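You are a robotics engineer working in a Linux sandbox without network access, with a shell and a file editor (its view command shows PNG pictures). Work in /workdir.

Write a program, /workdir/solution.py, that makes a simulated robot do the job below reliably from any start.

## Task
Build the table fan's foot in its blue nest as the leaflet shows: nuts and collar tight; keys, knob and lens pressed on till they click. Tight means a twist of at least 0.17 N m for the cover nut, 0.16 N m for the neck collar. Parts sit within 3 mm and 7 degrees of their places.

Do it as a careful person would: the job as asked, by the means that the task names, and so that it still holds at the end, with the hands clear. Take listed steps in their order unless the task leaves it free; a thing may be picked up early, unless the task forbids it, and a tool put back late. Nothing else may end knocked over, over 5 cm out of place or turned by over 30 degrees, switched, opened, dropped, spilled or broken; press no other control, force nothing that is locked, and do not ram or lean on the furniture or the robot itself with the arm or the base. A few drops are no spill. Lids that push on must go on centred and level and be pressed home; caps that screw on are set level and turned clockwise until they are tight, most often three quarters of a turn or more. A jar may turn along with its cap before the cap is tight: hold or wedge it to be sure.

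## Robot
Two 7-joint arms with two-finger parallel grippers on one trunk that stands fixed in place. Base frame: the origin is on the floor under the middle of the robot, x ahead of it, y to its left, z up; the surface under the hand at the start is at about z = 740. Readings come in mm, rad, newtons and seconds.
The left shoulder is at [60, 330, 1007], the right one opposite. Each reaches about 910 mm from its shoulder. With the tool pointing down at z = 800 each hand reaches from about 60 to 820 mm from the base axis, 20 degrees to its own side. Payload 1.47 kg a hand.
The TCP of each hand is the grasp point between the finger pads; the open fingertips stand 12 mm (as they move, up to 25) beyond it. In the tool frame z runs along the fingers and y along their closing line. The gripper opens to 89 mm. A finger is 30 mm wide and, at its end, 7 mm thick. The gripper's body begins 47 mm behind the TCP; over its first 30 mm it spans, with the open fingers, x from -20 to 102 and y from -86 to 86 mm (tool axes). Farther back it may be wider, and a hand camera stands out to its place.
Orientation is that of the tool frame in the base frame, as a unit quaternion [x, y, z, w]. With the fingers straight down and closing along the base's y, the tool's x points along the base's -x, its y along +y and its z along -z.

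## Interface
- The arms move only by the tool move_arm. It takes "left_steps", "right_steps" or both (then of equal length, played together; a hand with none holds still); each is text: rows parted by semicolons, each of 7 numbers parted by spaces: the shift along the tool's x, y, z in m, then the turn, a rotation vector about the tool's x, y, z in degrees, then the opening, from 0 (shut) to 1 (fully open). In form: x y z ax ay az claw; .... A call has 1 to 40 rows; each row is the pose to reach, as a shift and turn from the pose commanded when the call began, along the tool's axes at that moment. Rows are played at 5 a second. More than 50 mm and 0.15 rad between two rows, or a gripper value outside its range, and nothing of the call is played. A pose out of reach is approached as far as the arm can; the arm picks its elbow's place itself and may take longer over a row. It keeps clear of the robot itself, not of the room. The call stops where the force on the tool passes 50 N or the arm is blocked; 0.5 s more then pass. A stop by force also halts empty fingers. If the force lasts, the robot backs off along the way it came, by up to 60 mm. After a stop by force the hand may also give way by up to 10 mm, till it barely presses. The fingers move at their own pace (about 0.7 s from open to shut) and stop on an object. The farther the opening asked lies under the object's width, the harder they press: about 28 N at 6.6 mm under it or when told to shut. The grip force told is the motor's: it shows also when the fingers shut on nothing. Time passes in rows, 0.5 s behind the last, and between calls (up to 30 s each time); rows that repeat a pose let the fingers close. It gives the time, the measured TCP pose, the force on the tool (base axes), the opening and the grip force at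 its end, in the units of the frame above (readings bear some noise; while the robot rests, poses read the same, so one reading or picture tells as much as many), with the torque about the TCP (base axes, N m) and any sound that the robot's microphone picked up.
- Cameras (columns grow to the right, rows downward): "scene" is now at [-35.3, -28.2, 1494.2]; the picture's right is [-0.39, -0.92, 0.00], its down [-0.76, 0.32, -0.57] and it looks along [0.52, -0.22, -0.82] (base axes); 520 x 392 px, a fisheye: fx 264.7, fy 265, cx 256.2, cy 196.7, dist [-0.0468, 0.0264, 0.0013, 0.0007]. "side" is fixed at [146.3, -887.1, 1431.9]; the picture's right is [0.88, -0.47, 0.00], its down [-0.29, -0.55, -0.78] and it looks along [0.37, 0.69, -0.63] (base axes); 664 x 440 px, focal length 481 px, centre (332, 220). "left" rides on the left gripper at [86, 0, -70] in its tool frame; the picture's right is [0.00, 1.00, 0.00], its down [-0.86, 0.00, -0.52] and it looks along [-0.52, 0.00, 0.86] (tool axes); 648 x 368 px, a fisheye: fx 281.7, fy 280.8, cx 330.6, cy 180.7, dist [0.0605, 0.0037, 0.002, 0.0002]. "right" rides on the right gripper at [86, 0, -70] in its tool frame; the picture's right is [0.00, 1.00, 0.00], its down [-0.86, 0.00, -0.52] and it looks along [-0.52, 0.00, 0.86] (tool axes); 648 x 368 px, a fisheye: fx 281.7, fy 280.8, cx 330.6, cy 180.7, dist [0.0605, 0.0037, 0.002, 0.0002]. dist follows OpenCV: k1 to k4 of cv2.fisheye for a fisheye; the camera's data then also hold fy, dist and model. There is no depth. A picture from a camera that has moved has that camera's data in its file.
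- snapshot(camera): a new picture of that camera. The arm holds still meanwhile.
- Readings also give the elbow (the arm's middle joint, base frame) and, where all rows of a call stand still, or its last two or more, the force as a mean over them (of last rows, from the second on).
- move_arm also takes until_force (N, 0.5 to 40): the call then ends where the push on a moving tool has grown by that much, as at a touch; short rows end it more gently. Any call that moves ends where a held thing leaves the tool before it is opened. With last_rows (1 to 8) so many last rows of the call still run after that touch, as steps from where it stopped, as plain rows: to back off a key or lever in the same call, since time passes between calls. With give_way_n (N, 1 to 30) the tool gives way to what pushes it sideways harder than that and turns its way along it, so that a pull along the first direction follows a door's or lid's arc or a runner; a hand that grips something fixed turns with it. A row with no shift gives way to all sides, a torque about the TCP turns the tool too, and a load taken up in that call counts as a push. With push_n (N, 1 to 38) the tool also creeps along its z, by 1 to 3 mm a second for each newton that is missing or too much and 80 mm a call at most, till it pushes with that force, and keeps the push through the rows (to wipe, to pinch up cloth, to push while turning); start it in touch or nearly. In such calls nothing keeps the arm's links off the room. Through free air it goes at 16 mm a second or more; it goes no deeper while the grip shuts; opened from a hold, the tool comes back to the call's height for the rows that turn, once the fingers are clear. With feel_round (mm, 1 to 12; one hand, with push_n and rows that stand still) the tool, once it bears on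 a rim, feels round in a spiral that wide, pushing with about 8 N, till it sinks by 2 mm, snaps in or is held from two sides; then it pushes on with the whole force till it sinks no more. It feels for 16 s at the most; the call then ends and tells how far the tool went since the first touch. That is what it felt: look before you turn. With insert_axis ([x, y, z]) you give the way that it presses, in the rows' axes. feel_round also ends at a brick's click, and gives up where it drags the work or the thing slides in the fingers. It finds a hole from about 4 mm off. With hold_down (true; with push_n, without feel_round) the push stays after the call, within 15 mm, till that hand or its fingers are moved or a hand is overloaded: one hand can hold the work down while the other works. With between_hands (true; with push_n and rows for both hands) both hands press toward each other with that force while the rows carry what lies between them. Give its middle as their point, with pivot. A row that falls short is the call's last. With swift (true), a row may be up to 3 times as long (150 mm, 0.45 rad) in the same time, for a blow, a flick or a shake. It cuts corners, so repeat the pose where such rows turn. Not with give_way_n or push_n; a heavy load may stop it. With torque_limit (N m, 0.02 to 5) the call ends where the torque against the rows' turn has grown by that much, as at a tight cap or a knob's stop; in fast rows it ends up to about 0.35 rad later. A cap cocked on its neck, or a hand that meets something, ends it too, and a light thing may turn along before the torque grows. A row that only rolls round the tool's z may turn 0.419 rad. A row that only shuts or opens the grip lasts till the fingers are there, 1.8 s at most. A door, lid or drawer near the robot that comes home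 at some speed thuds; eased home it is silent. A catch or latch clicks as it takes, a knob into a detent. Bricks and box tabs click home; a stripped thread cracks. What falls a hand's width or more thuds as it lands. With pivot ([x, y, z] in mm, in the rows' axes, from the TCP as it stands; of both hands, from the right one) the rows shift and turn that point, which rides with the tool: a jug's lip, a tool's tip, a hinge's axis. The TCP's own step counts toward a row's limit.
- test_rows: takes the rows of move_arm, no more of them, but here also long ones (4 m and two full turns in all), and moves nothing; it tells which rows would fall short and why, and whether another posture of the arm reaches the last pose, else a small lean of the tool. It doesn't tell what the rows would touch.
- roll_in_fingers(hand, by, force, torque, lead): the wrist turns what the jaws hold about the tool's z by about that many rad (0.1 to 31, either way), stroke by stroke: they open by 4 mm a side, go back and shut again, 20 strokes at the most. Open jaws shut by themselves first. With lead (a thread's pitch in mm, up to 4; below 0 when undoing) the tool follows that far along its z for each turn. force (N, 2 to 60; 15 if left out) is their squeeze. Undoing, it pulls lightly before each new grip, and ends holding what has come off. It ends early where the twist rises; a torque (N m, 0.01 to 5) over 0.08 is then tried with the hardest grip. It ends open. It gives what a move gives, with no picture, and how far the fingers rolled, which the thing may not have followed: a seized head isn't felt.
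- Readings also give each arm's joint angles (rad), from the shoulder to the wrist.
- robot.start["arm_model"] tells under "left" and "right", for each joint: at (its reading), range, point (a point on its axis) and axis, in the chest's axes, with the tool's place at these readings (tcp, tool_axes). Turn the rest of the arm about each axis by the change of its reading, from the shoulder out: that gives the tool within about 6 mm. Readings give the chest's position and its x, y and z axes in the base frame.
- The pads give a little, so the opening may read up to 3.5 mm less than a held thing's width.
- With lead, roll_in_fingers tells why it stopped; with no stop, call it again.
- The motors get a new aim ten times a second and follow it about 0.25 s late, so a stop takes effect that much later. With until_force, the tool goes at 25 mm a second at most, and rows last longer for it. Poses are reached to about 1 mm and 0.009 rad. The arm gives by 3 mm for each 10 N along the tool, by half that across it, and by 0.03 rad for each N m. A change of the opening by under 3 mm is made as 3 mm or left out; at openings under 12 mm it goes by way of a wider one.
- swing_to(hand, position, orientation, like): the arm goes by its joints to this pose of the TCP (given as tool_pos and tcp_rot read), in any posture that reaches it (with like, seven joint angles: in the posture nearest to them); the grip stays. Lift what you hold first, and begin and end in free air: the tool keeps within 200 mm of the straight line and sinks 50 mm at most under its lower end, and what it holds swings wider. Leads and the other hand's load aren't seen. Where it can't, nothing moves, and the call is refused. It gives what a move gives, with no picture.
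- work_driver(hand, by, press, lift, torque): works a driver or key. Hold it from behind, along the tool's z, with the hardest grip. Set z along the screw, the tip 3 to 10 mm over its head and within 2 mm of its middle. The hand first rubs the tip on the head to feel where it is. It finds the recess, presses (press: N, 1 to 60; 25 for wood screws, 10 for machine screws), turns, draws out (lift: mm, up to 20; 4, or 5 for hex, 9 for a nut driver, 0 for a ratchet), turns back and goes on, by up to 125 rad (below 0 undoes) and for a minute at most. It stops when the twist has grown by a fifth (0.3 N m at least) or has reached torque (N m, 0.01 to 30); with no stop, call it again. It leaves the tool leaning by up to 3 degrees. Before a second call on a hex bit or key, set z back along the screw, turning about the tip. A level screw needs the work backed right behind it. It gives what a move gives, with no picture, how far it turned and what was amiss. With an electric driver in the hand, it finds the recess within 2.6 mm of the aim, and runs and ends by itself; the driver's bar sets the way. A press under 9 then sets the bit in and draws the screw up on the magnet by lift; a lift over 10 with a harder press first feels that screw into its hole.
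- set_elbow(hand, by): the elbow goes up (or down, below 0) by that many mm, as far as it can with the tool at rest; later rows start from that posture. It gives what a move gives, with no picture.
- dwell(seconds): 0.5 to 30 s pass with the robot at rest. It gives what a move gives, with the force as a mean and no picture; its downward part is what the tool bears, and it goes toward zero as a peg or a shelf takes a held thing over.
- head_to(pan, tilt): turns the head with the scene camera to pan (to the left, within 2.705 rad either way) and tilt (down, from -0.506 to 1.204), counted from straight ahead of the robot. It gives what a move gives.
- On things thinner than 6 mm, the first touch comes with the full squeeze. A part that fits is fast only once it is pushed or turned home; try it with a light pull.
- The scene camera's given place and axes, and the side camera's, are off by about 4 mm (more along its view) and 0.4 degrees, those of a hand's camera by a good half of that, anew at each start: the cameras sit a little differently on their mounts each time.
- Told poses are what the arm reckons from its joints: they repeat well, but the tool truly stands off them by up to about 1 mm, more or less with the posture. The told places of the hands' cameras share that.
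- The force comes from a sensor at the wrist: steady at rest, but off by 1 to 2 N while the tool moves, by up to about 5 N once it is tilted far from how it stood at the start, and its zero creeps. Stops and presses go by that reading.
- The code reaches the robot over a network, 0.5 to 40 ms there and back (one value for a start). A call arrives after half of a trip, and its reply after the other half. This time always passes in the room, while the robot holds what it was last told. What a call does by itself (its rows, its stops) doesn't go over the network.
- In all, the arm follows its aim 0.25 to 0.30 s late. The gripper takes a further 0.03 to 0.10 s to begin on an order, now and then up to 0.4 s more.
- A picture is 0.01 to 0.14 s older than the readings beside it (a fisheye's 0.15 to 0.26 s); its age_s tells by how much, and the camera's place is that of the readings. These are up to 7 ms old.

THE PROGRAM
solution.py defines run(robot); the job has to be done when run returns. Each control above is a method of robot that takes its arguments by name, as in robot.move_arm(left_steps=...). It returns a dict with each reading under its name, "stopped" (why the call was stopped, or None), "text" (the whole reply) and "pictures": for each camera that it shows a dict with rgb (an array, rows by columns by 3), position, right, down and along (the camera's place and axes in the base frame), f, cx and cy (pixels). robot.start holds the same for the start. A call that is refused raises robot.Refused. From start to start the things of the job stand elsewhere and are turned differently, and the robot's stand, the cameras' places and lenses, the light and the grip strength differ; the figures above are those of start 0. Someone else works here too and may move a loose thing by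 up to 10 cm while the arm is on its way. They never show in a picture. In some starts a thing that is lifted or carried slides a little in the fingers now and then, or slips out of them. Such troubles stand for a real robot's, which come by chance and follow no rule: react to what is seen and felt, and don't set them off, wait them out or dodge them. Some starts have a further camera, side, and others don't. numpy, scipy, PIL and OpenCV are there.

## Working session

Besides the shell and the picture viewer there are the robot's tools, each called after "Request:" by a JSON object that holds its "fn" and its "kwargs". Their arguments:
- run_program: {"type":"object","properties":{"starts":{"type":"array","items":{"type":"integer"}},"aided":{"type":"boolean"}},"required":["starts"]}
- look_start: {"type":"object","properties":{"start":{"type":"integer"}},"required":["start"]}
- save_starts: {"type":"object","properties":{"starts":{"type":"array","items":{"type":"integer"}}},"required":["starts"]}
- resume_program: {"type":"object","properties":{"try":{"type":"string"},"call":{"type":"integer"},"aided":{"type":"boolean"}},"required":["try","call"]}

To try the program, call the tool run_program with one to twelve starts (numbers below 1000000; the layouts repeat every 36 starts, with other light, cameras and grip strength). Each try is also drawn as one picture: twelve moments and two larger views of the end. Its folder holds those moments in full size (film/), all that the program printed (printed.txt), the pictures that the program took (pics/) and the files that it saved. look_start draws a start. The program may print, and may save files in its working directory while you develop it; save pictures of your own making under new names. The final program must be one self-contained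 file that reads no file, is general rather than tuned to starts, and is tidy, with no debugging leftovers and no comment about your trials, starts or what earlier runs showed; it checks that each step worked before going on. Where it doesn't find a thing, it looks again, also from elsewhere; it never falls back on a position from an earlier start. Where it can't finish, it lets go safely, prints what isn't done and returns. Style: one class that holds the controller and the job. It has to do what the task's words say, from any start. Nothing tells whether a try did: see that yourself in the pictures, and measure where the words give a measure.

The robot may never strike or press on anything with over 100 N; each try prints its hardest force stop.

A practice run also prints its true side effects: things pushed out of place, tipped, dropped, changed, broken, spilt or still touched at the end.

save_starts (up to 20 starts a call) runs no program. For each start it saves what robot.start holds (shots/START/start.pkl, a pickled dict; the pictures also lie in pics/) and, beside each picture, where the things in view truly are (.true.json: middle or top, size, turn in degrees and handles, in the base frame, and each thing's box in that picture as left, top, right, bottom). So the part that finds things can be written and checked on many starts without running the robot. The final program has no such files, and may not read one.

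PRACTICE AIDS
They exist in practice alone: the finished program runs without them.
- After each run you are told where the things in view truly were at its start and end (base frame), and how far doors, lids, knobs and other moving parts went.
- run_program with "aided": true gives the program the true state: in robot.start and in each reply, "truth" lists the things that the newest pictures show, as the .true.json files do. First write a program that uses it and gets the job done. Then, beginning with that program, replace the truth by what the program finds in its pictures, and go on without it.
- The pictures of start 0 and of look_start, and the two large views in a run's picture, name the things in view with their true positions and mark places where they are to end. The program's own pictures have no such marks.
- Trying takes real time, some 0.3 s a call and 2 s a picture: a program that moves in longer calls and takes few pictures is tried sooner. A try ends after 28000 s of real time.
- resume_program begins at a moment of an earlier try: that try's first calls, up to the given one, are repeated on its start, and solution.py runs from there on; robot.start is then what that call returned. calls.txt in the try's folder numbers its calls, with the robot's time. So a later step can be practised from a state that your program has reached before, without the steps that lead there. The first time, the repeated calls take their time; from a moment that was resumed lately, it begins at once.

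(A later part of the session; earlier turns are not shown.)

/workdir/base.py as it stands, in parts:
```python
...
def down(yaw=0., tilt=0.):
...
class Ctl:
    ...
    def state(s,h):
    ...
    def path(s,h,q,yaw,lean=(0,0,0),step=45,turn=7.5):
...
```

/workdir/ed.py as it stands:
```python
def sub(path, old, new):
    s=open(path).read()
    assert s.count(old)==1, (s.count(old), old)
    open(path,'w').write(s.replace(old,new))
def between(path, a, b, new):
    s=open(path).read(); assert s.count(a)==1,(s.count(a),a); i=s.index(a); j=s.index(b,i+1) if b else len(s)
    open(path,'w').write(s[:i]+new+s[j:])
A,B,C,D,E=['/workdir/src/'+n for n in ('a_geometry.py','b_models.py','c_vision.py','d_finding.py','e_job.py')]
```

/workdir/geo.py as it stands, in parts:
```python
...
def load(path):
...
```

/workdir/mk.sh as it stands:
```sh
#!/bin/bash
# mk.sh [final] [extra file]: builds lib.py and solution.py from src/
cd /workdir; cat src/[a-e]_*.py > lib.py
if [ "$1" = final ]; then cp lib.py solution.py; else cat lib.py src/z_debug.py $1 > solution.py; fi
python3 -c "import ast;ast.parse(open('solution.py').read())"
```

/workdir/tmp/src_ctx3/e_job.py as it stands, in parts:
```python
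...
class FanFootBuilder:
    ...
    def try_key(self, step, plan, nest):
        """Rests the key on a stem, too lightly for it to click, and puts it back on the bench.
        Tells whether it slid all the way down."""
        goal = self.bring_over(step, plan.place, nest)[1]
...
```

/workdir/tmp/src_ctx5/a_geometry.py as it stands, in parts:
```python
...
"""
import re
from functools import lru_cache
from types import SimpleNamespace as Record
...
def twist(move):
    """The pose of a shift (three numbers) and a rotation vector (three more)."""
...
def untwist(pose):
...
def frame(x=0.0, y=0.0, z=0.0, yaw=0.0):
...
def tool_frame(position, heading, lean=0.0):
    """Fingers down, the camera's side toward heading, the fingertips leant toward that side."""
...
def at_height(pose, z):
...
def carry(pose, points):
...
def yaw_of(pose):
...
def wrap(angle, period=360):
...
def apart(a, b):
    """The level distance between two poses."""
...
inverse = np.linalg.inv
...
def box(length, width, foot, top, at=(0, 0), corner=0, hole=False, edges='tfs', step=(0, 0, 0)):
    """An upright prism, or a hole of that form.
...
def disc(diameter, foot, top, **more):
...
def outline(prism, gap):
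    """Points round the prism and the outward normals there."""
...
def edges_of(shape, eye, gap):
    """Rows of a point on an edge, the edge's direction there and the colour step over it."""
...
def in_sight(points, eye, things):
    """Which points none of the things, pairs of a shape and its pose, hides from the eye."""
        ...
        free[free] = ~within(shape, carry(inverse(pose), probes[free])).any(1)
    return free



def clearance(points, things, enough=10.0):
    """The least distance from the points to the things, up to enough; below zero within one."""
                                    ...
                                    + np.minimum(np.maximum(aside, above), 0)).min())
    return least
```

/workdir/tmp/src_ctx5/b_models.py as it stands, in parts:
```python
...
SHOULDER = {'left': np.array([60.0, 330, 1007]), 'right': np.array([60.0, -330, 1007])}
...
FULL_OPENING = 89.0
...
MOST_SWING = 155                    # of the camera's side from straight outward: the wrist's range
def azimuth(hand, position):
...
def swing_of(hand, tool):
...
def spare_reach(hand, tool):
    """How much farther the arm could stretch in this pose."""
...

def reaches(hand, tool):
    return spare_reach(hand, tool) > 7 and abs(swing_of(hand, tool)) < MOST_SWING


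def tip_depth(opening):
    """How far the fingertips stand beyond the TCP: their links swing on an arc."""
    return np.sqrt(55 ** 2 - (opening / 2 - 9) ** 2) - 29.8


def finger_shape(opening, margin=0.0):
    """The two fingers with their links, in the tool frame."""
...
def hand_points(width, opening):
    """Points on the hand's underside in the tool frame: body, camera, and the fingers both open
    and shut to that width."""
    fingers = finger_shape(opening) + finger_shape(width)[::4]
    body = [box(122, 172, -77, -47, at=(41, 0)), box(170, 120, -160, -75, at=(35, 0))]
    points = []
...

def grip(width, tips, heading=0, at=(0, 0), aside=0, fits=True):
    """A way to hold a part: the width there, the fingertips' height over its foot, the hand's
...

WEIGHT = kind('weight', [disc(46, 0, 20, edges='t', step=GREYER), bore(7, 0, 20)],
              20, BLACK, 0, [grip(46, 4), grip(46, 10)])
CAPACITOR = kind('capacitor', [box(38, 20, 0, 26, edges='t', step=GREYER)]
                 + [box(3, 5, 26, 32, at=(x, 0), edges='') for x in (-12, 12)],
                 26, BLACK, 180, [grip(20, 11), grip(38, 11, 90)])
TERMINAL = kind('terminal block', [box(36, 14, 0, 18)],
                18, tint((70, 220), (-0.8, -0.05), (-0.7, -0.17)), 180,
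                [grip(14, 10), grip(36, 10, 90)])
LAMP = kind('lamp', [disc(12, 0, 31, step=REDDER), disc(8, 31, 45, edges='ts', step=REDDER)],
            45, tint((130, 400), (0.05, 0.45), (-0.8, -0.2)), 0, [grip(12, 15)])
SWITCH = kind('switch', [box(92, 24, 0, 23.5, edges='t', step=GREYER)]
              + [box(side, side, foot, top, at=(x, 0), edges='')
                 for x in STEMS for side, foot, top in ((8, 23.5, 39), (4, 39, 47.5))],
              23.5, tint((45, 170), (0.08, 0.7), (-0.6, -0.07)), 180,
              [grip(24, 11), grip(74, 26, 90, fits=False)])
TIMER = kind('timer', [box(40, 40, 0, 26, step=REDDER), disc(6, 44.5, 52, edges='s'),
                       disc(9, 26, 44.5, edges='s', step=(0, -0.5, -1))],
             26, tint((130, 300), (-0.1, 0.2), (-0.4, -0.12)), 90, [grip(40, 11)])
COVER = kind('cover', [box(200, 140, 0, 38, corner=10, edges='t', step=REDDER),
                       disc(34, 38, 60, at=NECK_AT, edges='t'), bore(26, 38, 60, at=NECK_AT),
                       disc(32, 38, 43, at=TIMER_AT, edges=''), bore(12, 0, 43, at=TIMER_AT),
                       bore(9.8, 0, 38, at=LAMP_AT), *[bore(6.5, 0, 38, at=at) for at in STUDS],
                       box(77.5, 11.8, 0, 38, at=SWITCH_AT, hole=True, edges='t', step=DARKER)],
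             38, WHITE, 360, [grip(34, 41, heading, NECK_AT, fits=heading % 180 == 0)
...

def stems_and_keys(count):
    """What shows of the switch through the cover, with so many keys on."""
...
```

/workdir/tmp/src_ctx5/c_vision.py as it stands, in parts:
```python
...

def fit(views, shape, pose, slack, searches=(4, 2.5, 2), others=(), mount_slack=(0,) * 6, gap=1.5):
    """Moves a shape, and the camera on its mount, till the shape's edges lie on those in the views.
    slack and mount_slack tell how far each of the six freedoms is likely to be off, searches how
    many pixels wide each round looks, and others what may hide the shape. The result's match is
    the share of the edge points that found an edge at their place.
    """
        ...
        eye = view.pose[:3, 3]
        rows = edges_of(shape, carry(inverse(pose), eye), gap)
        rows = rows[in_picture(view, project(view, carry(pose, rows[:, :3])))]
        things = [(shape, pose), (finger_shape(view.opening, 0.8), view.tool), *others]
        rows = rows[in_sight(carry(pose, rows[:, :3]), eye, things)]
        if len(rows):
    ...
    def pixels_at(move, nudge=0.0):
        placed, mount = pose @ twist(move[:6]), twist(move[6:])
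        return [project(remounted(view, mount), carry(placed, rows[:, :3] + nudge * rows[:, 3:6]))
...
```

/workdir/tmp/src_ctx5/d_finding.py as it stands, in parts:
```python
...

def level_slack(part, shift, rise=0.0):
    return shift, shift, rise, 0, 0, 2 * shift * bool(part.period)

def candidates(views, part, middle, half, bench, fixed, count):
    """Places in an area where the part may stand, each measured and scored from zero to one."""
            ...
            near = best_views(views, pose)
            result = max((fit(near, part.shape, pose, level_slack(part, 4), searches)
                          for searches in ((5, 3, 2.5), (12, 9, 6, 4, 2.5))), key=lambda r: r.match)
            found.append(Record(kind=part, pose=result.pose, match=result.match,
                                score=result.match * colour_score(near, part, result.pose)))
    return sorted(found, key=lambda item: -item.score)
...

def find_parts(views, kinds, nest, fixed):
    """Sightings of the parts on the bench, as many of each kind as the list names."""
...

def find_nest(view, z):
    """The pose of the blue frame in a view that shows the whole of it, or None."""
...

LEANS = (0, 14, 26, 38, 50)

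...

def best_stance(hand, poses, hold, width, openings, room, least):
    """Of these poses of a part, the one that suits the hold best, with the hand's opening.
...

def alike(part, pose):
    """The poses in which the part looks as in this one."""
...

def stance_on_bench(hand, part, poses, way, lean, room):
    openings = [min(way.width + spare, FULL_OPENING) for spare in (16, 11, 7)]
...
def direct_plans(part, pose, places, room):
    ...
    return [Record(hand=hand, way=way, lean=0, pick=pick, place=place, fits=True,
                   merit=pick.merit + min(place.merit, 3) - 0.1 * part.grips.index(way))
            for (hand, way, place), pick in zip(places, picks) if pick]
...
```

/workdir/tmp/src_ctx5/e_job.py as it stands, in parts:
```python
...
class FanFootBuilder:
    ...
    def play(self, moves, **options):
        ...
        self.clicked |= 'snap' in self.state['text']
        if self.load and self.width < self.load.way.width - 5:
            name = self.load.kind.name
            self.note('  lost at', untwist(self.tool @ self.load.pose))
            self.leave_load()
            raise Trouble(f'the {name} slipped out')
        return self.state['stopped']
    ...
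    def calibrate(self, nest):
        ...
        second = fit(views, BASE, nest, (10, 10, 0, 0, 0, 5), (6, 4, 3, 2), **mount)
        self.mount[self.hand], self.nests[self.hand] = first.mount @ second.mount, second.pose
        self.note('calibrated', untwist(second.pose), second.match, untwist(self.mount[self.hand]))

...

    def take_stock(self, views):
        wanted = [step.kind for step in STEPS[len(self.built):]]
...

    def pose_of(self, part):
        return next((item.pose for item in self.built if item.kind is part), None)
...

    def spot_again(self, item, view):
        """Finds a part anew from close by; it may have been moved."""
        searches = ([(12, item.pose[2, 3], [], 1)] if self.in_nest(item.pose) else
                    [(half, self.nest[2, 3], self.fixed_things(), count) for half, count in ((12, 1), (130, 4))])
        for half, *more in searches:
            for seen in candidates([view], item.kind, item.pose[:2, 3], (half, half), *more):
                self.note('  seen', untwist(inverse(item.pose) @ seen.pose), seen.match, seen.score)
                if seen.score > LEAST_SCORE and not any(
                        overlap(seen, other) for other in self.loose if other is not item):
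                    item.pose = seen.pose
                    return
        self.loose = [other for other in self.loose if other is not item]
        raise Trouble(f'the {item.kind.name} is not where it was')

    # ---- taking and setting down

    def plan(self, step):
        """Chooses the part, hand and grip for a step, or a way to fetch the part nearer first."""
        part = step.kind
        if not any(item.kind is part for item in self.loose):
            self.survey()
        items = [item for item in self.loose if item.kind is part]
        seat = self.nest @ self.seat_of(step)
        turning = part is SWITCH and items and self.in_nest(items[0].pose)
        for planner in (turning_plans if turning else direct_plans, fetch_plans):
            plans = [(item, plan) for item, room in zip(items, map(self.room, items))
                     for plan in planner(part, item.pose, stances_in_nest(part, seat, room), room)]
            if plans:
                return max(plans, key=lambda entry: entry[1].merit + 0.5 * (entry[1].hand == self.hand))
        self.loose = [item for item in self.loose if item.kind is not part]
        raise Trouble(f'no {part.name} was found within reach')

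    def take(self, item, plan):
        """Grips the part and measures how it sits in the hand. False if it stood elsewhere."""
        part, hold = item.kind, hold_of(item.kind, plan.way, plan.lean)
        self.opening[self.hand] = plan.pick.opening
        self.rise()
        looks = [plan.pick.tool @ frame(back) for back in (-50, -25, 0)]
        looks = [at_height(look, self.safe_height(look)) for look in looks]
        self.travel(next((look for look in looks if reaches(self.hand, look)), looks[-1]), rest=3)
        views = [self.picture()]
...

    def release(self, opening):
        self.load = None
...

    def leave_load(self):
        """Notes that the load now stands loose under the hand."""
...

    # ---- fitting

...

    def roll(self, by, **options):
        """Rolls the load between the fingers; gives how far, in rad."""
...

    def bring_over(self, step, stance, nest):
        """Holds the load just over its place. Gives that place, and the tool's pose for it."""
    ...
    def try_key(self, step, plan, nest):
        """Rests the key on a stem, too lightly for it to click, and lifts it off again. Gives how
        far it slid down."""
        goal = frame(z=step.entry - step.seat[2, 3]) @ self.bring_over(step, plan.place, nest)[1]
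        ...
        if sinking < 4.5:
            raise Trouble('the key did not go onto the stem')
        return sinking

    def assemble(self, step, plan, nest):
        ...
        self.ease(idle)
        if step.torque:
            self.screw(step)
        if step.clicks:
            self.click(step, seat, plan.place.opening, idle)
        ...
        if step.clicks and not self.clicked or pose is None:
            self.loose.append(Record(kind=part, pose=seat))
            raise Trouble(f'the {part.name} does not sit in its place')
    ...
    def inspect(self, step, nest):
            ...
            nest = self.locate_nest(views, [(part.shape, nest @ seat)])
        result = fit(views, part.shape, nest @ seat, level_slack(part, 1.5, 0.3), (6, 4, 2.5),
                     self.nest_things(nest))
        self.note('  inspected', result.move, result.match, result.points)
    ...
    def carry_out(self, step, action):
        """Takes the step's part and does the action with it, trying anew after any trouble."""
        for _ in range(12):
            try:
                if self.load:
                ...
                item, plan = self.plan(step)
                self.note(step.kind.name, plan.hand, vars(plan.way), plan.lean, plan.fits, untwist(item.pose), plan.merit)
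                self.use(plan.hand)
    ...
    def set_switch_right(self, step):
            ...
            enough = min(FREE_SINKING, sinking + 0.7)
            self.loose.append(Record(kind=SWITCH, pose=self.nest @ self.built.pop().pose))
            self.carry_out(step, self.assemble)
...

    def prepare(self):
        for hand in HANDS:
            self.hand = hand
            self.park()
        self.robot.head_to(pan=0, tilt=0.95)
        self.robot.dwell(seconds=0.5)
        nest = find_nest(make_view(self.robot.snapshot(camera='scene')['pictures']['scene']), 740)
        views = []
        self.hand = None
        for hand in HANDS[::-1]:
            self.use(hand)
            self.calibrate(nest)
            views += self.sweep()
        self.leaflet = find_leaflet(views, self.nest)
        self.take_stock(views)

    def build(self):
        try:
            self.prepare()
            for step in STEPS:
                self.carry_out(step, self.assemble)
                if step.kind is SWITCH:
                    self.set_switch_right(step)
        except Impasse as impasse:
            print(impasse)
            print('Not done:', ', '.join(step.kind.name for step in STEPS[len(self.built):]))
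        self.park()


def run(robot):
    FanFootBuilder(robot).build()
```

View /workdir/tmp/a.png

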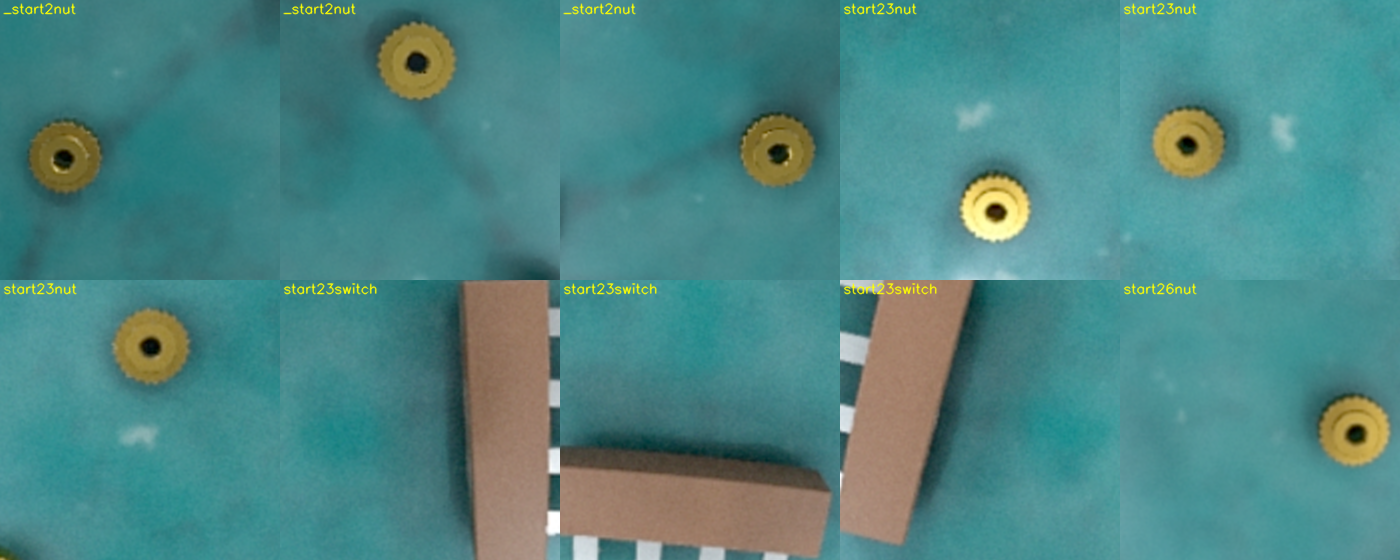

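```bash
cd /workdir && cat > tmp/e1.py <<'E'
import sys; sys.path.insert(0,'/workdir')
from ed import *
# ---------------- geometry
sub(A,"import re\n","")
sub(A,"""    return free



def clearance""","""    return free


def clearance""")
sub(A,"""    return least

# ---""","""    return least


# ---""")
between(A,"def reaches(hand, tool):","def tip_depth",'''def reaches(hand, tool):
    """Whether the arm can take this pose. A hand that leans far must point away from its shoulder."""
    if tool[2, 0] > 0.8:
        return 7 < spare_reach(hand, tool) < 380 and abs(swing_of(hand, tool)) < 35
    return spare_reach(hand, tool) > 7 and abs(swing_of(hand, tool)) < MOST_SWING


''')
sub(A,'''    """Points on the hand's underside in the tool frame: body, camera, and the fingers both open
    and shut to that width."""''','''    """Points on the hand in the tool frame: wrist, body, camera, and the fingers both open and shut
    to that width."""''')
sub(A,'''    body = [box(122, 172, -77, -47, at=(41, 0)), box(170, 120, -160, -75, at=(35, 0))]''',
'''    body = [box(122, 172, -77, -47, at=(41, 0)), box(170, 120, -160, -75, at=(35, 0)),
            box(180, 110, -290, -200, at=(-40, 0))]''')
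# ---------------- models
between(B,"def grip(","WEIGHT = kind(",'''def grip(width, tips, heading=0, at=(0, 0), aside=0, lean=0, fits=True):
    """A way to hold a part: the width there, the fingertips' height over its foot, the hand's
    heading and place in its frame, how far the fingers stand aside and how they lean. Some grips
    only serve to fetch the part, not to fit it. hold is the tool's pose in the part's frame."""
    hold = tool_frame((0, 0, 0), heading, lean)
    hold[:3, 3] = [*at, tips] - carry(hold, [aside, 0, tip_depth(width)])
    return Record(width=width, tips=tips, heading=heading, at=at, aside=aside, lean=lean, fits=fits,
                  hold=hold, rights=False)


def kind(name, shape, face, colour, period, grips):
    """A kind of part. It is found by the colour of its level face at that height; period is the
    turn after which it looks the same, zero for a round part."""
    part = Record(name=name, shape=shape, face=face, colour=colour, period=period, grips=grips,
                  radius=np.linalg.norm(outline(shape[0], 2)[0], axis=1).max(),
                  height=max(prism.top for prism in shape), form=shape, lie=np.eye(4), righted=None)
    part.upright, part.postures = part, [part]
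    return part


''')
sub(B,'''def stems_and_keys(count):''','''def toppled(part, form, heading, tilt, righted, purchase=None):
    """The kind of the part as it lies when tilted toward a heading by 90 or 180 degrees.

    Its form is turned as lie tells, and its shape is the room that it then takes. A quarter turn
    that brings its side toward -x down makes it the righted kind. For that turn the fingers lean
    into the corner between that side and the bench; purchase is the width that they hold and their
    distance from that side.
    """
    turn = twist([0, 0, 0, 0, tilt, 0]) @ frame(yaw=-heading)
    solids = [prism for prism in form if not prism.hole]
    ends = np.sort([carry(turn, [[*p.at - p.half, p.foot], [*p.at + p.half, p.top]]) for p in solids], 1)
    origin = np.r_[ends[0].mean(0)[:2], ends[..., 2].min()]
    shape = [box(*(high - low)[:2], low[2], high[2], (low + high)[:2] / 2, prism.corner * (tilt == 180))
             for prism, (low, high) in zip(solids, ends - origin)]
    length, width = 2 * shape[0].half
    width, front = purchase or (width, np.clip(length / 2 - 15, -6, 20))
    front += (ends - origin)[..., 0].min()
    grips = [grip(width, 1.5, side, (front + 30 * np.cos(np.radians(lean)), 0), -15 * np.sign(lean), lean, False)
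             for side, lean in ((180, 55), (0, -35))[:1 + (tilt == 90)]]
    for way in grips:
        way.rights = True
    grips += [grip(2 * shape[0].half[k], 2, 90 - 90 * k, fits=False) for k in (1, 0) if shape[0].half[k] < 40]
    lying = kind(part.name, shape, shape[0].top, part.colour, part.period if tilt == 180 else 360, grips)
    lying.form, lying.lie, lying.upright, lying.righted = form, frame(*-origin) @ turn, part, righted
    part.postures.append(lying)
    return lying


def may_topple(part, form, headings=(0,), overturns=False, purchase=None):
    """Notes the sides on which the part may come to lie, and whether also on its top."""
    sides = [toppled(part, form, heading, 90, part, purchase) for heading in headings]
    if overturns:
        toppled(part, form, headings[0], 180, sides[0])


may_topple(CAPACITOR, [box(38, 20, 0, 26), *[box(5, 1, 26, 32, at=(x, 0)) for x in (-12, 12)]], (90, 0))
may_topple(TERMINAL, [box(36, 14, 0, 18)], (90,), True)
may_topple(LAMP, [disc(12, 0, 31), disc(8, 31, 45)])
may_topple(SWITCH, [box(p.half[0] * 2, p.half[1] * 2, p.foot, p.top, p.at) for p in SWITCH.shape], (90,),
           purchase=(74, 25))
may_topple(TIMER, [box(40, 40, 0, 26), disc(9, 26, 44.5), disc(6, 44.5, 52)])
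may_topple(NUT, [disc(23, 4, 12), disc(14, 0, 4), disc(5.5, 0, 12, hole=True, edges='tf')], overturns=True)
for key in KEYS:
    may_topple(key, [box(18.7, 23.7, 0, 13.5)], (0, 90), True)
may_topple(LENS, [disc(15, 0, 11)], overturns=True)
may_topple(KNOB, [disc(28, 0, 15.5)], overturns=True)
may_topple(TUBE, [disc(25, 0, 70), disc(19, 0, 70, hole=True, edges='tf')])
may_topple(COLLAR, [disc(44, 0, 16), disc(26, 0, 16, hole=True, edges='tf')], overturns=True)


def stems_and_keys(count):''')
# ---------------- vision
sub(C,'''def fit(views, shape, pose, slack, searches=(4, 2.5, 2), others=(), mount_slack=(0,) * 6, gap=1.5):''',
'''def fit(views, shape, pose, slack, searches, others=(), mount_slack=(0,) * 6, gap=1.5, lie=np.eye(4)):''')
sub(C,'''many pixels wide each round looks, and others what may hide the shape. The result's match is
    the share of the edge points that found an edge at their place.''','''many pixels wide each round looks, others what may hide the shape and lie how it lies in the
    pose. The result's match is the share of the edge points that found an edge at their place.''')
sub(C,'''        rows = edges_of(shape, carry(inverse(pose), eye), gap)
        rows = rows[in_picture(view, project(view, carry(pose, rows[:, :3])))]
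        things = [(shape, pose), (finger_shape(view.opening, 0.8), view.tool), *others]
        rows = rows[in_sight(carry(pose, rows[:, :3]), eye, things)]''','''        rows = edges_of(shape, carry(inverse(pose @ lie), eye), gap)
        rows = rows[in_picture(view, project(view, carry(pose @ lie, rows[:, :3])))]
        things = [(shape, pose @ lie), (finger_shape(view.opening, 0.8), view.tool), *others]
        rows = rows[in_sight(carry(pose @ lie, rows[:, :3]), eye, things)]''')
sub(C,"placed, mount = pose @ twist(move[:6]), twist(move[6:])","placed, mount = pose @ twist(move[:6]) @ lie, twist(move[6:])")
s=open(C).read().rstrip()+'''


def measure(views, part, pose, shift, rise, searches, others=()):
    """Fits a part that rests level, and may be off by about so much sideways and in height."""
    slack = shift, shift, rise, 0, 0, 2 * shift * bool(part.period)
    return fit(views, part.form, pose, slack, searches, others, lie=part.lie)
'''
open(C,'w').write(s)
# ---------------- finding
between(D,"def level_slack","def candidates","")
sub(D,'''            result = max((fit(near, part.shape, pose, level_slack(part, 4), searches)
                          for searches''','''            result = max((measure(near, part, pose, 4, 0, searches)
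                          for searches''')
sub(D,'''            found.append(Record(kind=part, pose=result.pose, match=result.match,
                                score=result.match * colour_score(near, part, result.pose)))''',
'''            found.append(Record(kind=part, pose=result.pose, sure=True,
                                score=result.match * colour_score(near, part, result.pose)))''')
between(D,"LEANS = (0,","def best_stance",'''def fetching_grips(part):
    """The part's grips, the upright ones also with leaning fingers that hold it near their lower
    corners and so reach farther."""
    inset = min(2 + 0.2 * part.face, 9)
    return [way for way in part.grips if way.rights or not way.aside] + [
        grip(way.width, (way.tips if way.tips > 12 else 2) + inset * np.sin(np.radians(lean)),
             way.heading, way.at, inset - 15, lean, way.fits)
        for way in part.grips if not way.aside for lean in (14, 26, 38, 50)]


''')
between(D,"def best_stance","def alike",'''def best_stance(hand, poses, way, openings, room, least):
    """Of these poses of a part, the one that suits the grip best, with the hand's opening.

    The arm must reach it and lift the part to the room's ceiling, and the hand must keep the least
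    clearance from the room's things. None if no pose will do.
    """
    best = None
    for pose in poses:
        tool = pose @ way.hold
        if reaches(hand, tool) and reaches(hand, at_height(pose, room.ceiling) @ way.hold):
            for rank, opening in enumerate(openings):
                free = clearance(carry(tool, hand_points(way.width, opening)), room.things, 8.0)
                merit = free - 2 * rank - (swing_of(hand, tool) / 100) ** 2
                if free > least and (best is None or merit > best.merit):
                    best = Record(pose=pose, tool=tool, opening=opening, merit=merit)
                if free > 6:
                    break
    return best


''')
between(D,"def stance_on_bench",None,'''def loose_stance(hand, poses, way, room):
    """The best stance round a part that is loose."""
    openings = [min(way.width + spare, FULL_OPENING) for spare in (16, 11, 7)]
    return best_stance(hand, poses, way, openings, room, 2.0)


def stances_in_nest(part, seat, room):
    """The hands and grips that can fit the part, each with its best stance."""
    stances = [(hand, way, best_stance(hand, alike(part, seat), way, [way.width + 5], room, 0.8))
               for hand in HANDS for way in part.grips if way.fits]
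    return [entry for entry in stances if entry[2]]


def direct_plans(part, pose, places, room):
    """The ways to take the part from this pose straight to its place."""
    picks = [loose_stance(hand, alike(part, pose), way, room) for hand, way, _ in places]
    ranks = [id(way) for way in part.grips]
    return [Record(hand=hand, way=way, pick=pick, place=place, fits=True,
                   merit=pick.merit + min(place.merit, 3) - 0.1 * ranks.index(id(way)))
            for (hand, way, place), pick in zip(places, picks) if pick]


def turning_plans(part, pose, places, room):
    """The ways to lift the part out of its place and put it back the other way round."""
    picks = [loose_stance(hand, [min(alike(part, pose), key=lambda p: p[:3, 0] @ place.pose[:3, 0])], way, room)
             for hand, way, place in places]
    return [Record(hand=hand, way=way, pick=pick, place=place, fits=True, merit=pick.merit)
            for (hand, way, place), pick in zip(places, picks) if pick]


def is_handy(part, pose, places, room):
    """Whether the part could well be fitted from this pose or, if it lies, be turned up there."""
    if part.righted:
        return any(loose_stance(hand, alike(part, pose), way, room)
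                   for hand in HANDS for way in part.grips if way.rights)
    lifted = at_height(pose, room.ceiling)
    return direct_plans(part, pose, [(hand, way, place) for hand, way, place in places
                                     if spare_reach(hand, lifted @ way.hold) > 22], room)


def stance_to_set_down(hand, part, pose, way, places, room):
    """A stance that leaves the part handy on clear bench near the pose."""
    spots = level_grid(room.nest[:2, 3] + [20, 0], (180, 480), room.nest[2, 3], 20).reshape(-1, 3)
    rim = np.vstack([outline(prism, 4)[0] for prism in part.shape])
    rim = np.c_[np.vstack([rim, rim / 2]), np.ones(2 * len(rim))]
    inner, margin = part.shape[0].half.min(), 10.0 if part is COVER else 22.0
    for spot in spots[np.linalg.norm(spots - pose[:3, 3], axis=1).argsort()]:
        if clearance(spot[None] + [0, 0, 1], room.things, 200.0) < inner + margin:
            continue
        for turn in sorted(range(-180, 180, 15), key=abs):
            turned = frame(*spot, yaw_of(pose) + turn)
            if (reaches(hand, at_height(turned, room.ceiling) @ way.hold)
                    and clearance(carry(turned, rim), room.things, margin) >= margin):
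                stance = loose_stance(hand, [turned], way, room)
                if stance and is_handy(part, turned, places, room):
                    return stance
    return None


def once_lifted(part, way):
    """The kind and the grip that a part is set down with; a righting grip gives it a quarter turn."""
    if not way.rights:
        return part, way
    return part.righted, Record(**{**vars(way), 'hold': part.righted.lie @ inverse(part.lie) @ way.hold})


def fetch_plans(part, pose, places, room):
    """A way, if there is one, to turn the part up or to bring it to where it is handy."""
    picks = [(hand, way, loose_stance(hand, alike(part, pose), way, room))
             for hand in HANDS for way in fetching_grips(part)]
    plans = [Record(hand=hand, way=way, pick=pick, fits=False,
                    merit=pick.merit - abs(way.lean) / 8 - 2 * (not way.fits) + 20 * way.rights)
             for hand, way, pick in picks if pick]
    for plan in sorted(plans, key=lambda plan: -plan.merit)[:6]:
        lifted, way = once_lifted(part, plan.way)
        plan.place = stance_to_set_down(plan.hand, lifted, plan.pick.pose, way, places, room)
        if plan.place:
            return [plan]
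    return []
''')
E
python3 tmp/e1.py
```

```text
Traceback (most recent call last):
  File "/workdir/tmp/e1.py", line 13, in <module>
    sub(A,"""    return least
    ~~~^^^^^^^^^^^^^^^^^^^^^^
  File "/workdir/ed.py", line 3, in sub
    assert s.count(old)==1, (s.count(old), old)
           ^^^^^^^^^^^^^^^
AssertionError: (0, '    return least\n\n# ---')
```

```bash
cd /workdir && cp tmp/src_ctx5/*.py src/ && grep -n "^def reaches\|^def hand_points\|the robot$" src/*.py; tail -3 src/a_geometry.py | cat -A | cut -c1-60; head -3 src/b_models.py | cat -A | cut -c1-40
```

```text
src/b_models.py:2:# ------------------------------------------------------------------------------------- the robot
src/b_models.py:27:def reaches(hand, tool):
src/b_models.py:47:def hand_points(width, opening):
                least = min(least, (np.hypot(np.maximum(asid
                                    + np.minimum(np.maximum(
    return least$
$
# --------------------------------------
$
```

```bash
cd /workdir && python3 - <<'E'
s=open('tmp/e1.py').read()
s=s.replace('''sub(A,"""    return least

# ---""","""    return least


# ---""")
between(A,"def reaches''','''open(A,'a').write('\\n')
between(B,"def reaches''').replace("""sub(A,'''    \"\"\"Points on""","""sub(B,'''    \"\"\"Points on""").replace("sub(A,'''    body =","sub(B,'''    body =")
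s=s.replace("    ranks = [id(way) for way in part.grips]\n","").replace("ranks.index(id(way))","part.grips.index(way)")
open('tmp/e1.py','w').write(s)
E
python3 tmp/e1.py && cat > tmp/e2.py <<'E'
import sys; sys.path.insert(0,'/workdir')
from ed import *
between(D,"def find_parts","def find_nest",'''def find_parts(views, kinds, nest, fixed, upset=None):
    """Sightings of the parts on the bench, as many of each kind as the list names. Parts of the
    upset kind may lie in any posture."""
    wanted = [part.name for part in kinds]
    sightings = []
    for part in {part.name: part for part in kinds}.values():
        count = 3 + 2 * wanted.count(part.name) if part.radius < 60 else 1
        for posture in part.postures if part is upset else [part]:
            sightings += candidates(views, posture, nest[:2, 3] + [55, 0], (270, 560), nest[2, 3], fixed, count)
    found = []
    for item in sorted(sightings, key=lambda item: -item.score):
        if (item.score > LEAST_SCORE and item.kind.name in wanted
                and not any(overlap(item, other) for other in found)):
            found.append(item)
            wanted.remove(item.kind.name)
    return found


''')
sub(E,"""            self.leave_load()
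            raise Trouble(f'the {name} slipped out')""","""            self.leave_load(sure=False)
            raise Trouble(f'the {name} slipped out')""")
between(E,"    def take_stock","    def pose_of",'''    def take_stock(self, views, upset=None):
        wanted = [step.kind for step in STEPS[len(self.built):]]
        self.loose = find_parts(views, wanted, self.nest, self.fixed_things(), upset)

    def sightings_of(self, part):
        return [item for item in self.loose if item.kind.upright is part]

    def forget(self, item):
        self.loose = [other for other in self.loose if other is not item]

    def survey(self, step):
        """Looks over the whole bench anew for the step's part. If it isn't there, it may have
        fallen into the nest."""
        views = []
        for hand in sorted(HANDS, key=lambda hand: hand != self.hand):
            self.use(hand)
            self.travel(at_height(self.tool, self.nest[2, 3] + 200))
            views += self.sweep()
        self.take_stock(views, step.kind)
        if not self.sightings_of(step.kind):
            self.loose.append(Record(kind=step.kind, pose=self.nest @ step.seat))
        for item in self.sightings_of(step.kind):
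            item.sure = False

    def look_round(self, place):
        """Pictures of a place from three sides."""
        self.use(min(HANDS, key=lambda hand: np.linalg.norm(place - SHOULDER[hand]) - 100 * (hand == self.hand)))
        self.opening[self.hand] = FULL_OPENING
        outward = frame(*place[:2], self.ceiling + 26, azimuth(self.hand, place))
        views = []
        for swing in (-110, 0, 110):
            tools = [outward @ tool_frame((-inward, 0, 0), swing) for inward in range(0, 600, 20)]
            self.travel(next((tool for tool in tools if reaches(self.hand, tool) and clearance(
                carry(tool, hand_points(0, FULL_OPENING)), self.fixed_things()) > 8), tools[-1]), rest=3)
            views.append(self.picture())
        return views

    def examine(self, item, step):
        """Finds out where and how a part has come to lie, and forgets it if it is not near."""
        self.forget(item)
        for _ in range(3):
            place = item.pose
            others = self.loose + [Record(kind=other.kind, pose=self.nest @ other.pose)
                                   for other in self.built if other.kind is step.kind]
            item = recognise(self.look_round(place[:3, 3]), step, place, self.room(), others)
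            if item is None:
                return
            self.note('  examined', [id(k) for k in step.kind.postures].index(id(item.kind)), untwist(item.pose), item.score)
            if apart(item.pose, place) < 30:
                break
        self.loose.append(item)

''')
between(E,"    def spot_again","    def release",'''    def spot_again(self, item, view):
        """Finds a part anew from close by; it may have been moved."""
        if self.in_nest(item.pose):
            item.pose = measure([view], item.kind, item.pose, 1.5, 0, (4, 2.5), self.nest_things(self.nest)).pose
            return
        for half, count in ((12, 1), (130, 4)):
            for seen in candidates([view], item.kind, item.pose[:2, 3], (half, half), self.nest[2, 3],
                                   self.fixed_things(), count):
                self.note('  seen', untwist(inverse(item.pose) @ seen.pose), seen.score)
                if seen.score > LEAST_SCORE and not any(
                        overlap(seen, other) for other in self.loose if other is not item):
                    item.pose = seen.pose
                    return
        raise Trouble(f'the {item.kind.name} is not where it was')

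    # ---- taking and setting down

    def plan(self, step):
        """Chooses the part, hand and grip for a step, or a way to make the part handy first."""
        part = step.kind
        if not self.sightings_of(part):
            self.survey(step)
        for item in self.sightings_of(part):
            if not item.sure:
                self.examine(item, step)
        items = self.sightings_of(part)
        astray = [item for item in items if item.kind.righted or self.in_nest(item.pose)]
        seat = self.nest @ self.seat_of(step)
        planners = [direct_plans] if not astray else [turning_plans] if astray[0].kind is SWITCH else []
        for planner in planners + [fetch_plans]:
            plans = [(item, plan) for item in astray or items for room in [self.room(item)]
                     for plan in planner(item.kind, item.pose, stances_in_nest(part, seat, room), room)]
            if plans:
                return max(plans, key=lambda entry: entry[1].merit + 0.5 * (entry[1].hand == self.hand))
        for item in items:
            self.forget(item)
        raise Trouble(f'no {part.name} was found within reach')

    def take(self, item, plan):
        """Grips the part and measures how it sits in the hand. False if it stood elsewhere."""
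        part, way, hold = item.kind, plan.way, plan.way.hold
        self.opening[self.hand] = plan.pick.opening
        self.rise()
        look = tool_frame(plan.pick.tool[:3, 3], yaw_of(plan.pick.tool), max(way.lean, 0))
        looks = [at_height(look @ frame(back), self.safe_height(look)) for back in (-50, -25, 0)]
        self.travel(next((look for look in looks if reaches(self.hand, look)), looks[-1]), rest=3)
        views = [self.picture()]
        before, item.sure = item.pose, False
        self.spot_again(item, views[0])
        turn = wrap(yaw_of(item.pose) - yaw_of(plan.pick.pose), part.period) if part.period else 0
        if apart(item.pose, before) > 4 or abs(turn) > 6:
            item.sure = len(part.postures) > 1 or part is part.upright
            return False
        pose = frame(*item.pose[:3, 3], yaw_of(plan.pick.pose) + turn)
        above = part.height - way.tips + 10
        self.go(at_height(pose @ hold, self.tool[2, 3]))
        if (self.move(frame(z=above) @ pose @ hold, pace=5, until_force=5)
                or self.move(pose @ hold, pace=3, rest=3, until_force=4)):
            self.loose = []
            raise Trouble(f'the fingers met something on the way to the {part.name}')
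        views.append(self.picture())
        last = measure(views[1:], part, pose, 2, 0, (6, 4, 2.5))
        both = measure(views, part, pose, 1.5, 1, (5, 3, 2.5))
        self.note('  astride', last.move, last.match, both.move, both.match)
        if last.match < 0.12 or np.hypot(*last.move[:2]) > 3:
            raise Trouble(f'the {part.name} is not between the fingers')
        pose = both.pose
        self.settle(pose @ hold, within=0.6)
        self.opening[self.hand] = 0
        self.stay(5)
        if not -4.5 < self.width - way.width < 2:
            self.release(plan.pick.opening)
            raise Trouble(f'the {part.name} was not gripped well')
        self.forget(item)
        view = self.picture()
        square = self.tool @ inverse(hold)
        across = self.tool[:3, 1]
        centred = frame(*pose[:3, 3] + across * (across @ (square - pose)[:3, 3]), yaw_of(square))
        gripped = measure([view], part, centred, 1, 0, (2.5,))
        self.load = Record(kind=part, hold=hold, pose=inverse(self.tool) @ gripped.pose, view=view, plan=plan)
        self.note('  gripped', self.width, gripped.move, gripped.match, untwist(hold @ self.load.pose))
        self.rise()
        self.load.kind, lifted = once_lifted(part, way)
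        self.load.pose, self.load.hold = self.load.pose @ hold @ inverse(lifted.hold), lifted.hold
        return True

''')
sub(E,"item.sure = len(part.postures) > 1 or part is part.upright","item.sure = part is part.upright")
sub(E,"self.width < self.load.way.width - 5","self.width < self.load.plan.way.width - 5")
between(E,"    def leave_load","    # ---- fitting",'''    def leave_load(self, sure):
        """Notes that the load is now loose under the hand, and whether its posture is sure."""
        pose = self.tool @ self.load.pose
        pose = frame(*pose[:2, 3], self.nest[2, 3], yaw_of(pose))
        self.loose.append(Record(kind=self.load.kind, pose=pose, sure=sure))
        self.load = None

    def set_down(self, stance):
        """Sets the load on the bench and lets go."""
        goal = self.goal_for(stance.pose)
        self.travel(goal)
        if not self.move(frame(z=14) @ goal, pace=5, until_force=4):
            self.move(frame(z=-6) @ goal, pace=1.2, until_force=3)
        self.note('  set down', untwist(self.tool @ self.load.pose))
        self.leave_load(sure=not self.load.plan.way.rights and not self.load.kind.righted)
        self.release(stance.opening)
        self.rise()

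    def put_back(self):
        """Sets the load down where it was taken, or else on clear bench."""
        plan = self.load.plan
        stance = plan.pick if plan.fits else plan.place
        if self.in_nest(stance.pose):
            stance = stance_to_set_down(self.hand, self.load.kind, stance.pose, plan.way,
                                        [(self.hand, plan.way, plan.place)], self.room()) or stance
        self.set_down(stance)

''')
between(E,"    def roll(self","    def bring_over",'''    def start_thread(self, step, idle):
        """Gives the load a third of a turn without letting go, and tries by a light pull that its
        thread has caught."""
        def turned(by):
            axis = (self.tool @ self.load.pose)[:3, 3]
            return frame(*axis, by) @ frame(*-axis) @ self.tool

        lacking = 125 - MOST_SWING - swing_of(self.hand, self.tool)
        if lacking > 0:
            self.go(turned(lacking))
        self.move(frame(z=-step.pitch / 3) @ turned(-120), rest=2, torque_limit=3 * step.torque)
        start = self.tool
        self.move(frame(z=4) @ start, pace=1, until_force=4)
        self.note('  pulled', self.rise_over(start), self.force - idle)
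        if self.rise_over(start) > 2.5:
            raise Trouble(f'the thread of the {step.kind.name} did not catch')
        self.ease(idle)

    def roll(self, by, **options):
        """Rolls the load between the fingers; gives how far, in rad."""
        self.state = self.robot.roll_in_fingers(hand=self.hand, by=by, force=20, **options)
        self.note('  rolled', self.tool[2, 3], self.state['text'])
        return self.state['fingers rolled']

    def screw(self, step):
        """Turns the part down its thread till a second try finds it tight; takes it off again if it
        binds early or never comes tight."""
        rolled, stops = 0.0, 0
        for _ in range(7):
            turn = self.roll(25, torque=1.6 * step.torque, lead=step.pitch)
            rolled += turn
            stops = 1 + stops * (turn < 0.6) if 'twist' in self.state['text'] else 0
            if stops == 2:
                break
        if stops == 2 and rolled > 3.5 * np.pi:
            return
        for _ in range(int(rolled / 16) + 1):
            self.roll(-min(rolled + 4, 20), lead=-step.pitch)
        self.stay(5)
        raise Trouble(f'the {step.kind.name} did not screw down')

''')
sub(E,'''            raise Trouble('the key did not go onto the stem')
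        return sinking''','''            raise Trouble('the key did not go onto the stem')
        self.put_back()
        return sinking''')
sub(E,'''        """Rests the key on a stem, too lightly for it to click, and lifts it off again. Gives how
        far it slid down."""''','''        """Rests the key on a stem, too lightly for it to click, and puts it back on the bench.
        Gives how far it slid down."""''')
sub(E,'''        if step.torque:
            self.screw(step)''','''        if step.torque:
            self.start_thread(step, idle)
            self.screw(step)''')
sub(E,"self.loose.append(Record(kind=part, pose=seat))","self.loose.append(Record(kind=part, pose=seat, sure=False))")
sub(E,'''        result = fit(views, part.shape, nest @ seat, level_slack(part, 1.5, 0.3), (6, 4, 2.5),
                     self.nest_things(nest))''','''        result = measure(views, part, nest @ seat, 1.5, 0.3, (6, 4, 2.5), self.nest_things(nest))''')
sub(E,"for _ in range(12):\n            try:","for _ in range(20):\n            try:")
sub(E,"plan.hand, vars(plan.way), plan.lean, plan.fits,","plan.hand, {k: v for k, v in vars(plan.way).items() if k in ('width', 'aside')}, plan.way.lean, plan.fits,")
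sub(E,"pose=self.nest @ self.built.pop().pose))","pose=self.nest @ self.built.pop().pose, sure=True))")
between(E,"    def prepare","def run(robot)",'''    def prepare(self):
        """Finds the nest, the leaflet and the parts."""
        for self.hand in HANDS:
            self.park()
        for pan, tilt in ((0, 0.95), (0.3, 0.8), (-0.3, 0.8), (0, 1.15)):
            self.robot.head_to(pan=pan, tilt=tilt)
            self.robot.dwell(seconds=0.5)
            nest = find_nest(make_view(self.robot.snapshot(camera='scene')['pictures']['scene']), 740)
            try:
                if nest is None:
                    raise Trouble('the nest is not in sight')
                views = []
                for hand in sorted(HANDS, key=lambda hand: hand != self.hand):
                    self.use(hand)
                    self.calibrate(nest)
                    views += self.sweep()
                self.leaflet = find_leaflet(views, self.nest)
                if self.leaflet is None:
                    raise Trouble('the leaflet is not in sight')
                return self.take_stock(views)
            except (Trouble, self.robot.Refused) as trouble:
                print(f'Looking again: {trouble}')
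                self.park()
        raise Impasse('the work place was not found')

    def clear_away(self):
        """Sets down what the hand still holds, and parks it."""
        for _ in range(3):
            try:
                if self.load:
                    self.put_back()
                return self.park()
            except (Trouble, self.robot.Refused) as trouble:
                print(f'The hand is not clear yet: {trouble}')

    def build(self):
        try:
            self.prepare()
            for step in STEPS:
                self.carry_out(step, self.assemble)
                if step.kind is SWITCH:
                    self.set_switch_right(step)
        except (Impasse, Trouble, self.robot.Refused) as reason:
            print(f'Giving up: {reason}')
            print('Not done:', ', '.join(step.kind.name for step in STEPS[len(self.built):]))
        self.clear_away()


''')
sub(E,'''        self.mount[self.hand], self.nests[self.hand] = first.mount @ second.mount, second.pose
''','''        if second.match < 0.15:
            raise Trouble('the nest is not where it seemed to be')
        self.mount[self.hand] = self.mount[self.hand] @ first.mount @ second.mount
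        self.nests[self.hand] = second.pose
''')
E
python3 tmp/e2.py && ./mk.sh && grep -h calibrated runs/017*/notes.txt | sed 's/.*\] \([0-9.]*\) \[.*/\1/' | sort | tr '\n' ' '; grep -h "fingers rolled'" runs/018*/notes.txt | head -1; grep -h "pull " runs/018_start2/notes.txt | head -12
```

```text
0.64 0.66 0.66 0.68 0.68 0.68 0.68 0.69 0.69 0.69 0.70 0.70 0.70 0.70 0.70 0.71 0.71 0.71 0.71 0.71 0.71 0.71 0.71 0.73 ['stopped', 'text', 'time_s', 'chest position', 'chest axes', 'head pan, tilt', 'fingers rolled', 'strokes', 'pictures']
1862.3 #1194   pull 0 [0.44 0.10 -0.80] 1.00 [-0.50 -0.01 2.90] 88.96
1869.2 #1199   pull 20 [0.28 0.40 -3.80] 0.00 [0.33 -0.92 5.20] 88.86
1875.0 #1203   pull 30 [-0.44 -0.24 -3.20] 0.00 [0.74 -0.91 4.91] 88.76
1883.5 #1209   pull 40 [0.19 -0.23 -0.40] 1.00 [-0.26 0.32 2.70] 88.56
1891.5 #1214   pull 60 [-0.56 0.21 -0.40] 0.20 [0.05 -0.12 2.10] 88.66
2085.7 #1248   pull 0 [-0.43 0.89 0.50] 0.90 [-0.74 -0.56 3.00] 85.46
2092.5 #1253   pull 20 [-0.73 0.27 1.10] 0.10 [0.15 0.54 2.20] 85.26
2097.1 #1256   pull 30 [-0.90 1.51 -1.70] 0.00 [0.90 -0.51 2.50] 85.16
2105.6 #1262   pull 40 [-0.51 -1.53 1.30] 0.70 [0.99 2.44 2.90] 85.06
2112.2 #1266   pull 60 [-1.93 0.05 -1.09] 0.10 [-0.82 -1.27 2.91] 84.86
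2385.8 #1325   pull 0 [-0.10 -0.02 0.20] 2.20 [-0.97 -0.27 0.80] 98.26
2390.8 #1328   pull 20 [-1.14 1.02 0.90] 2.30 [0.15 -0.84 -0.10] 98.46
```

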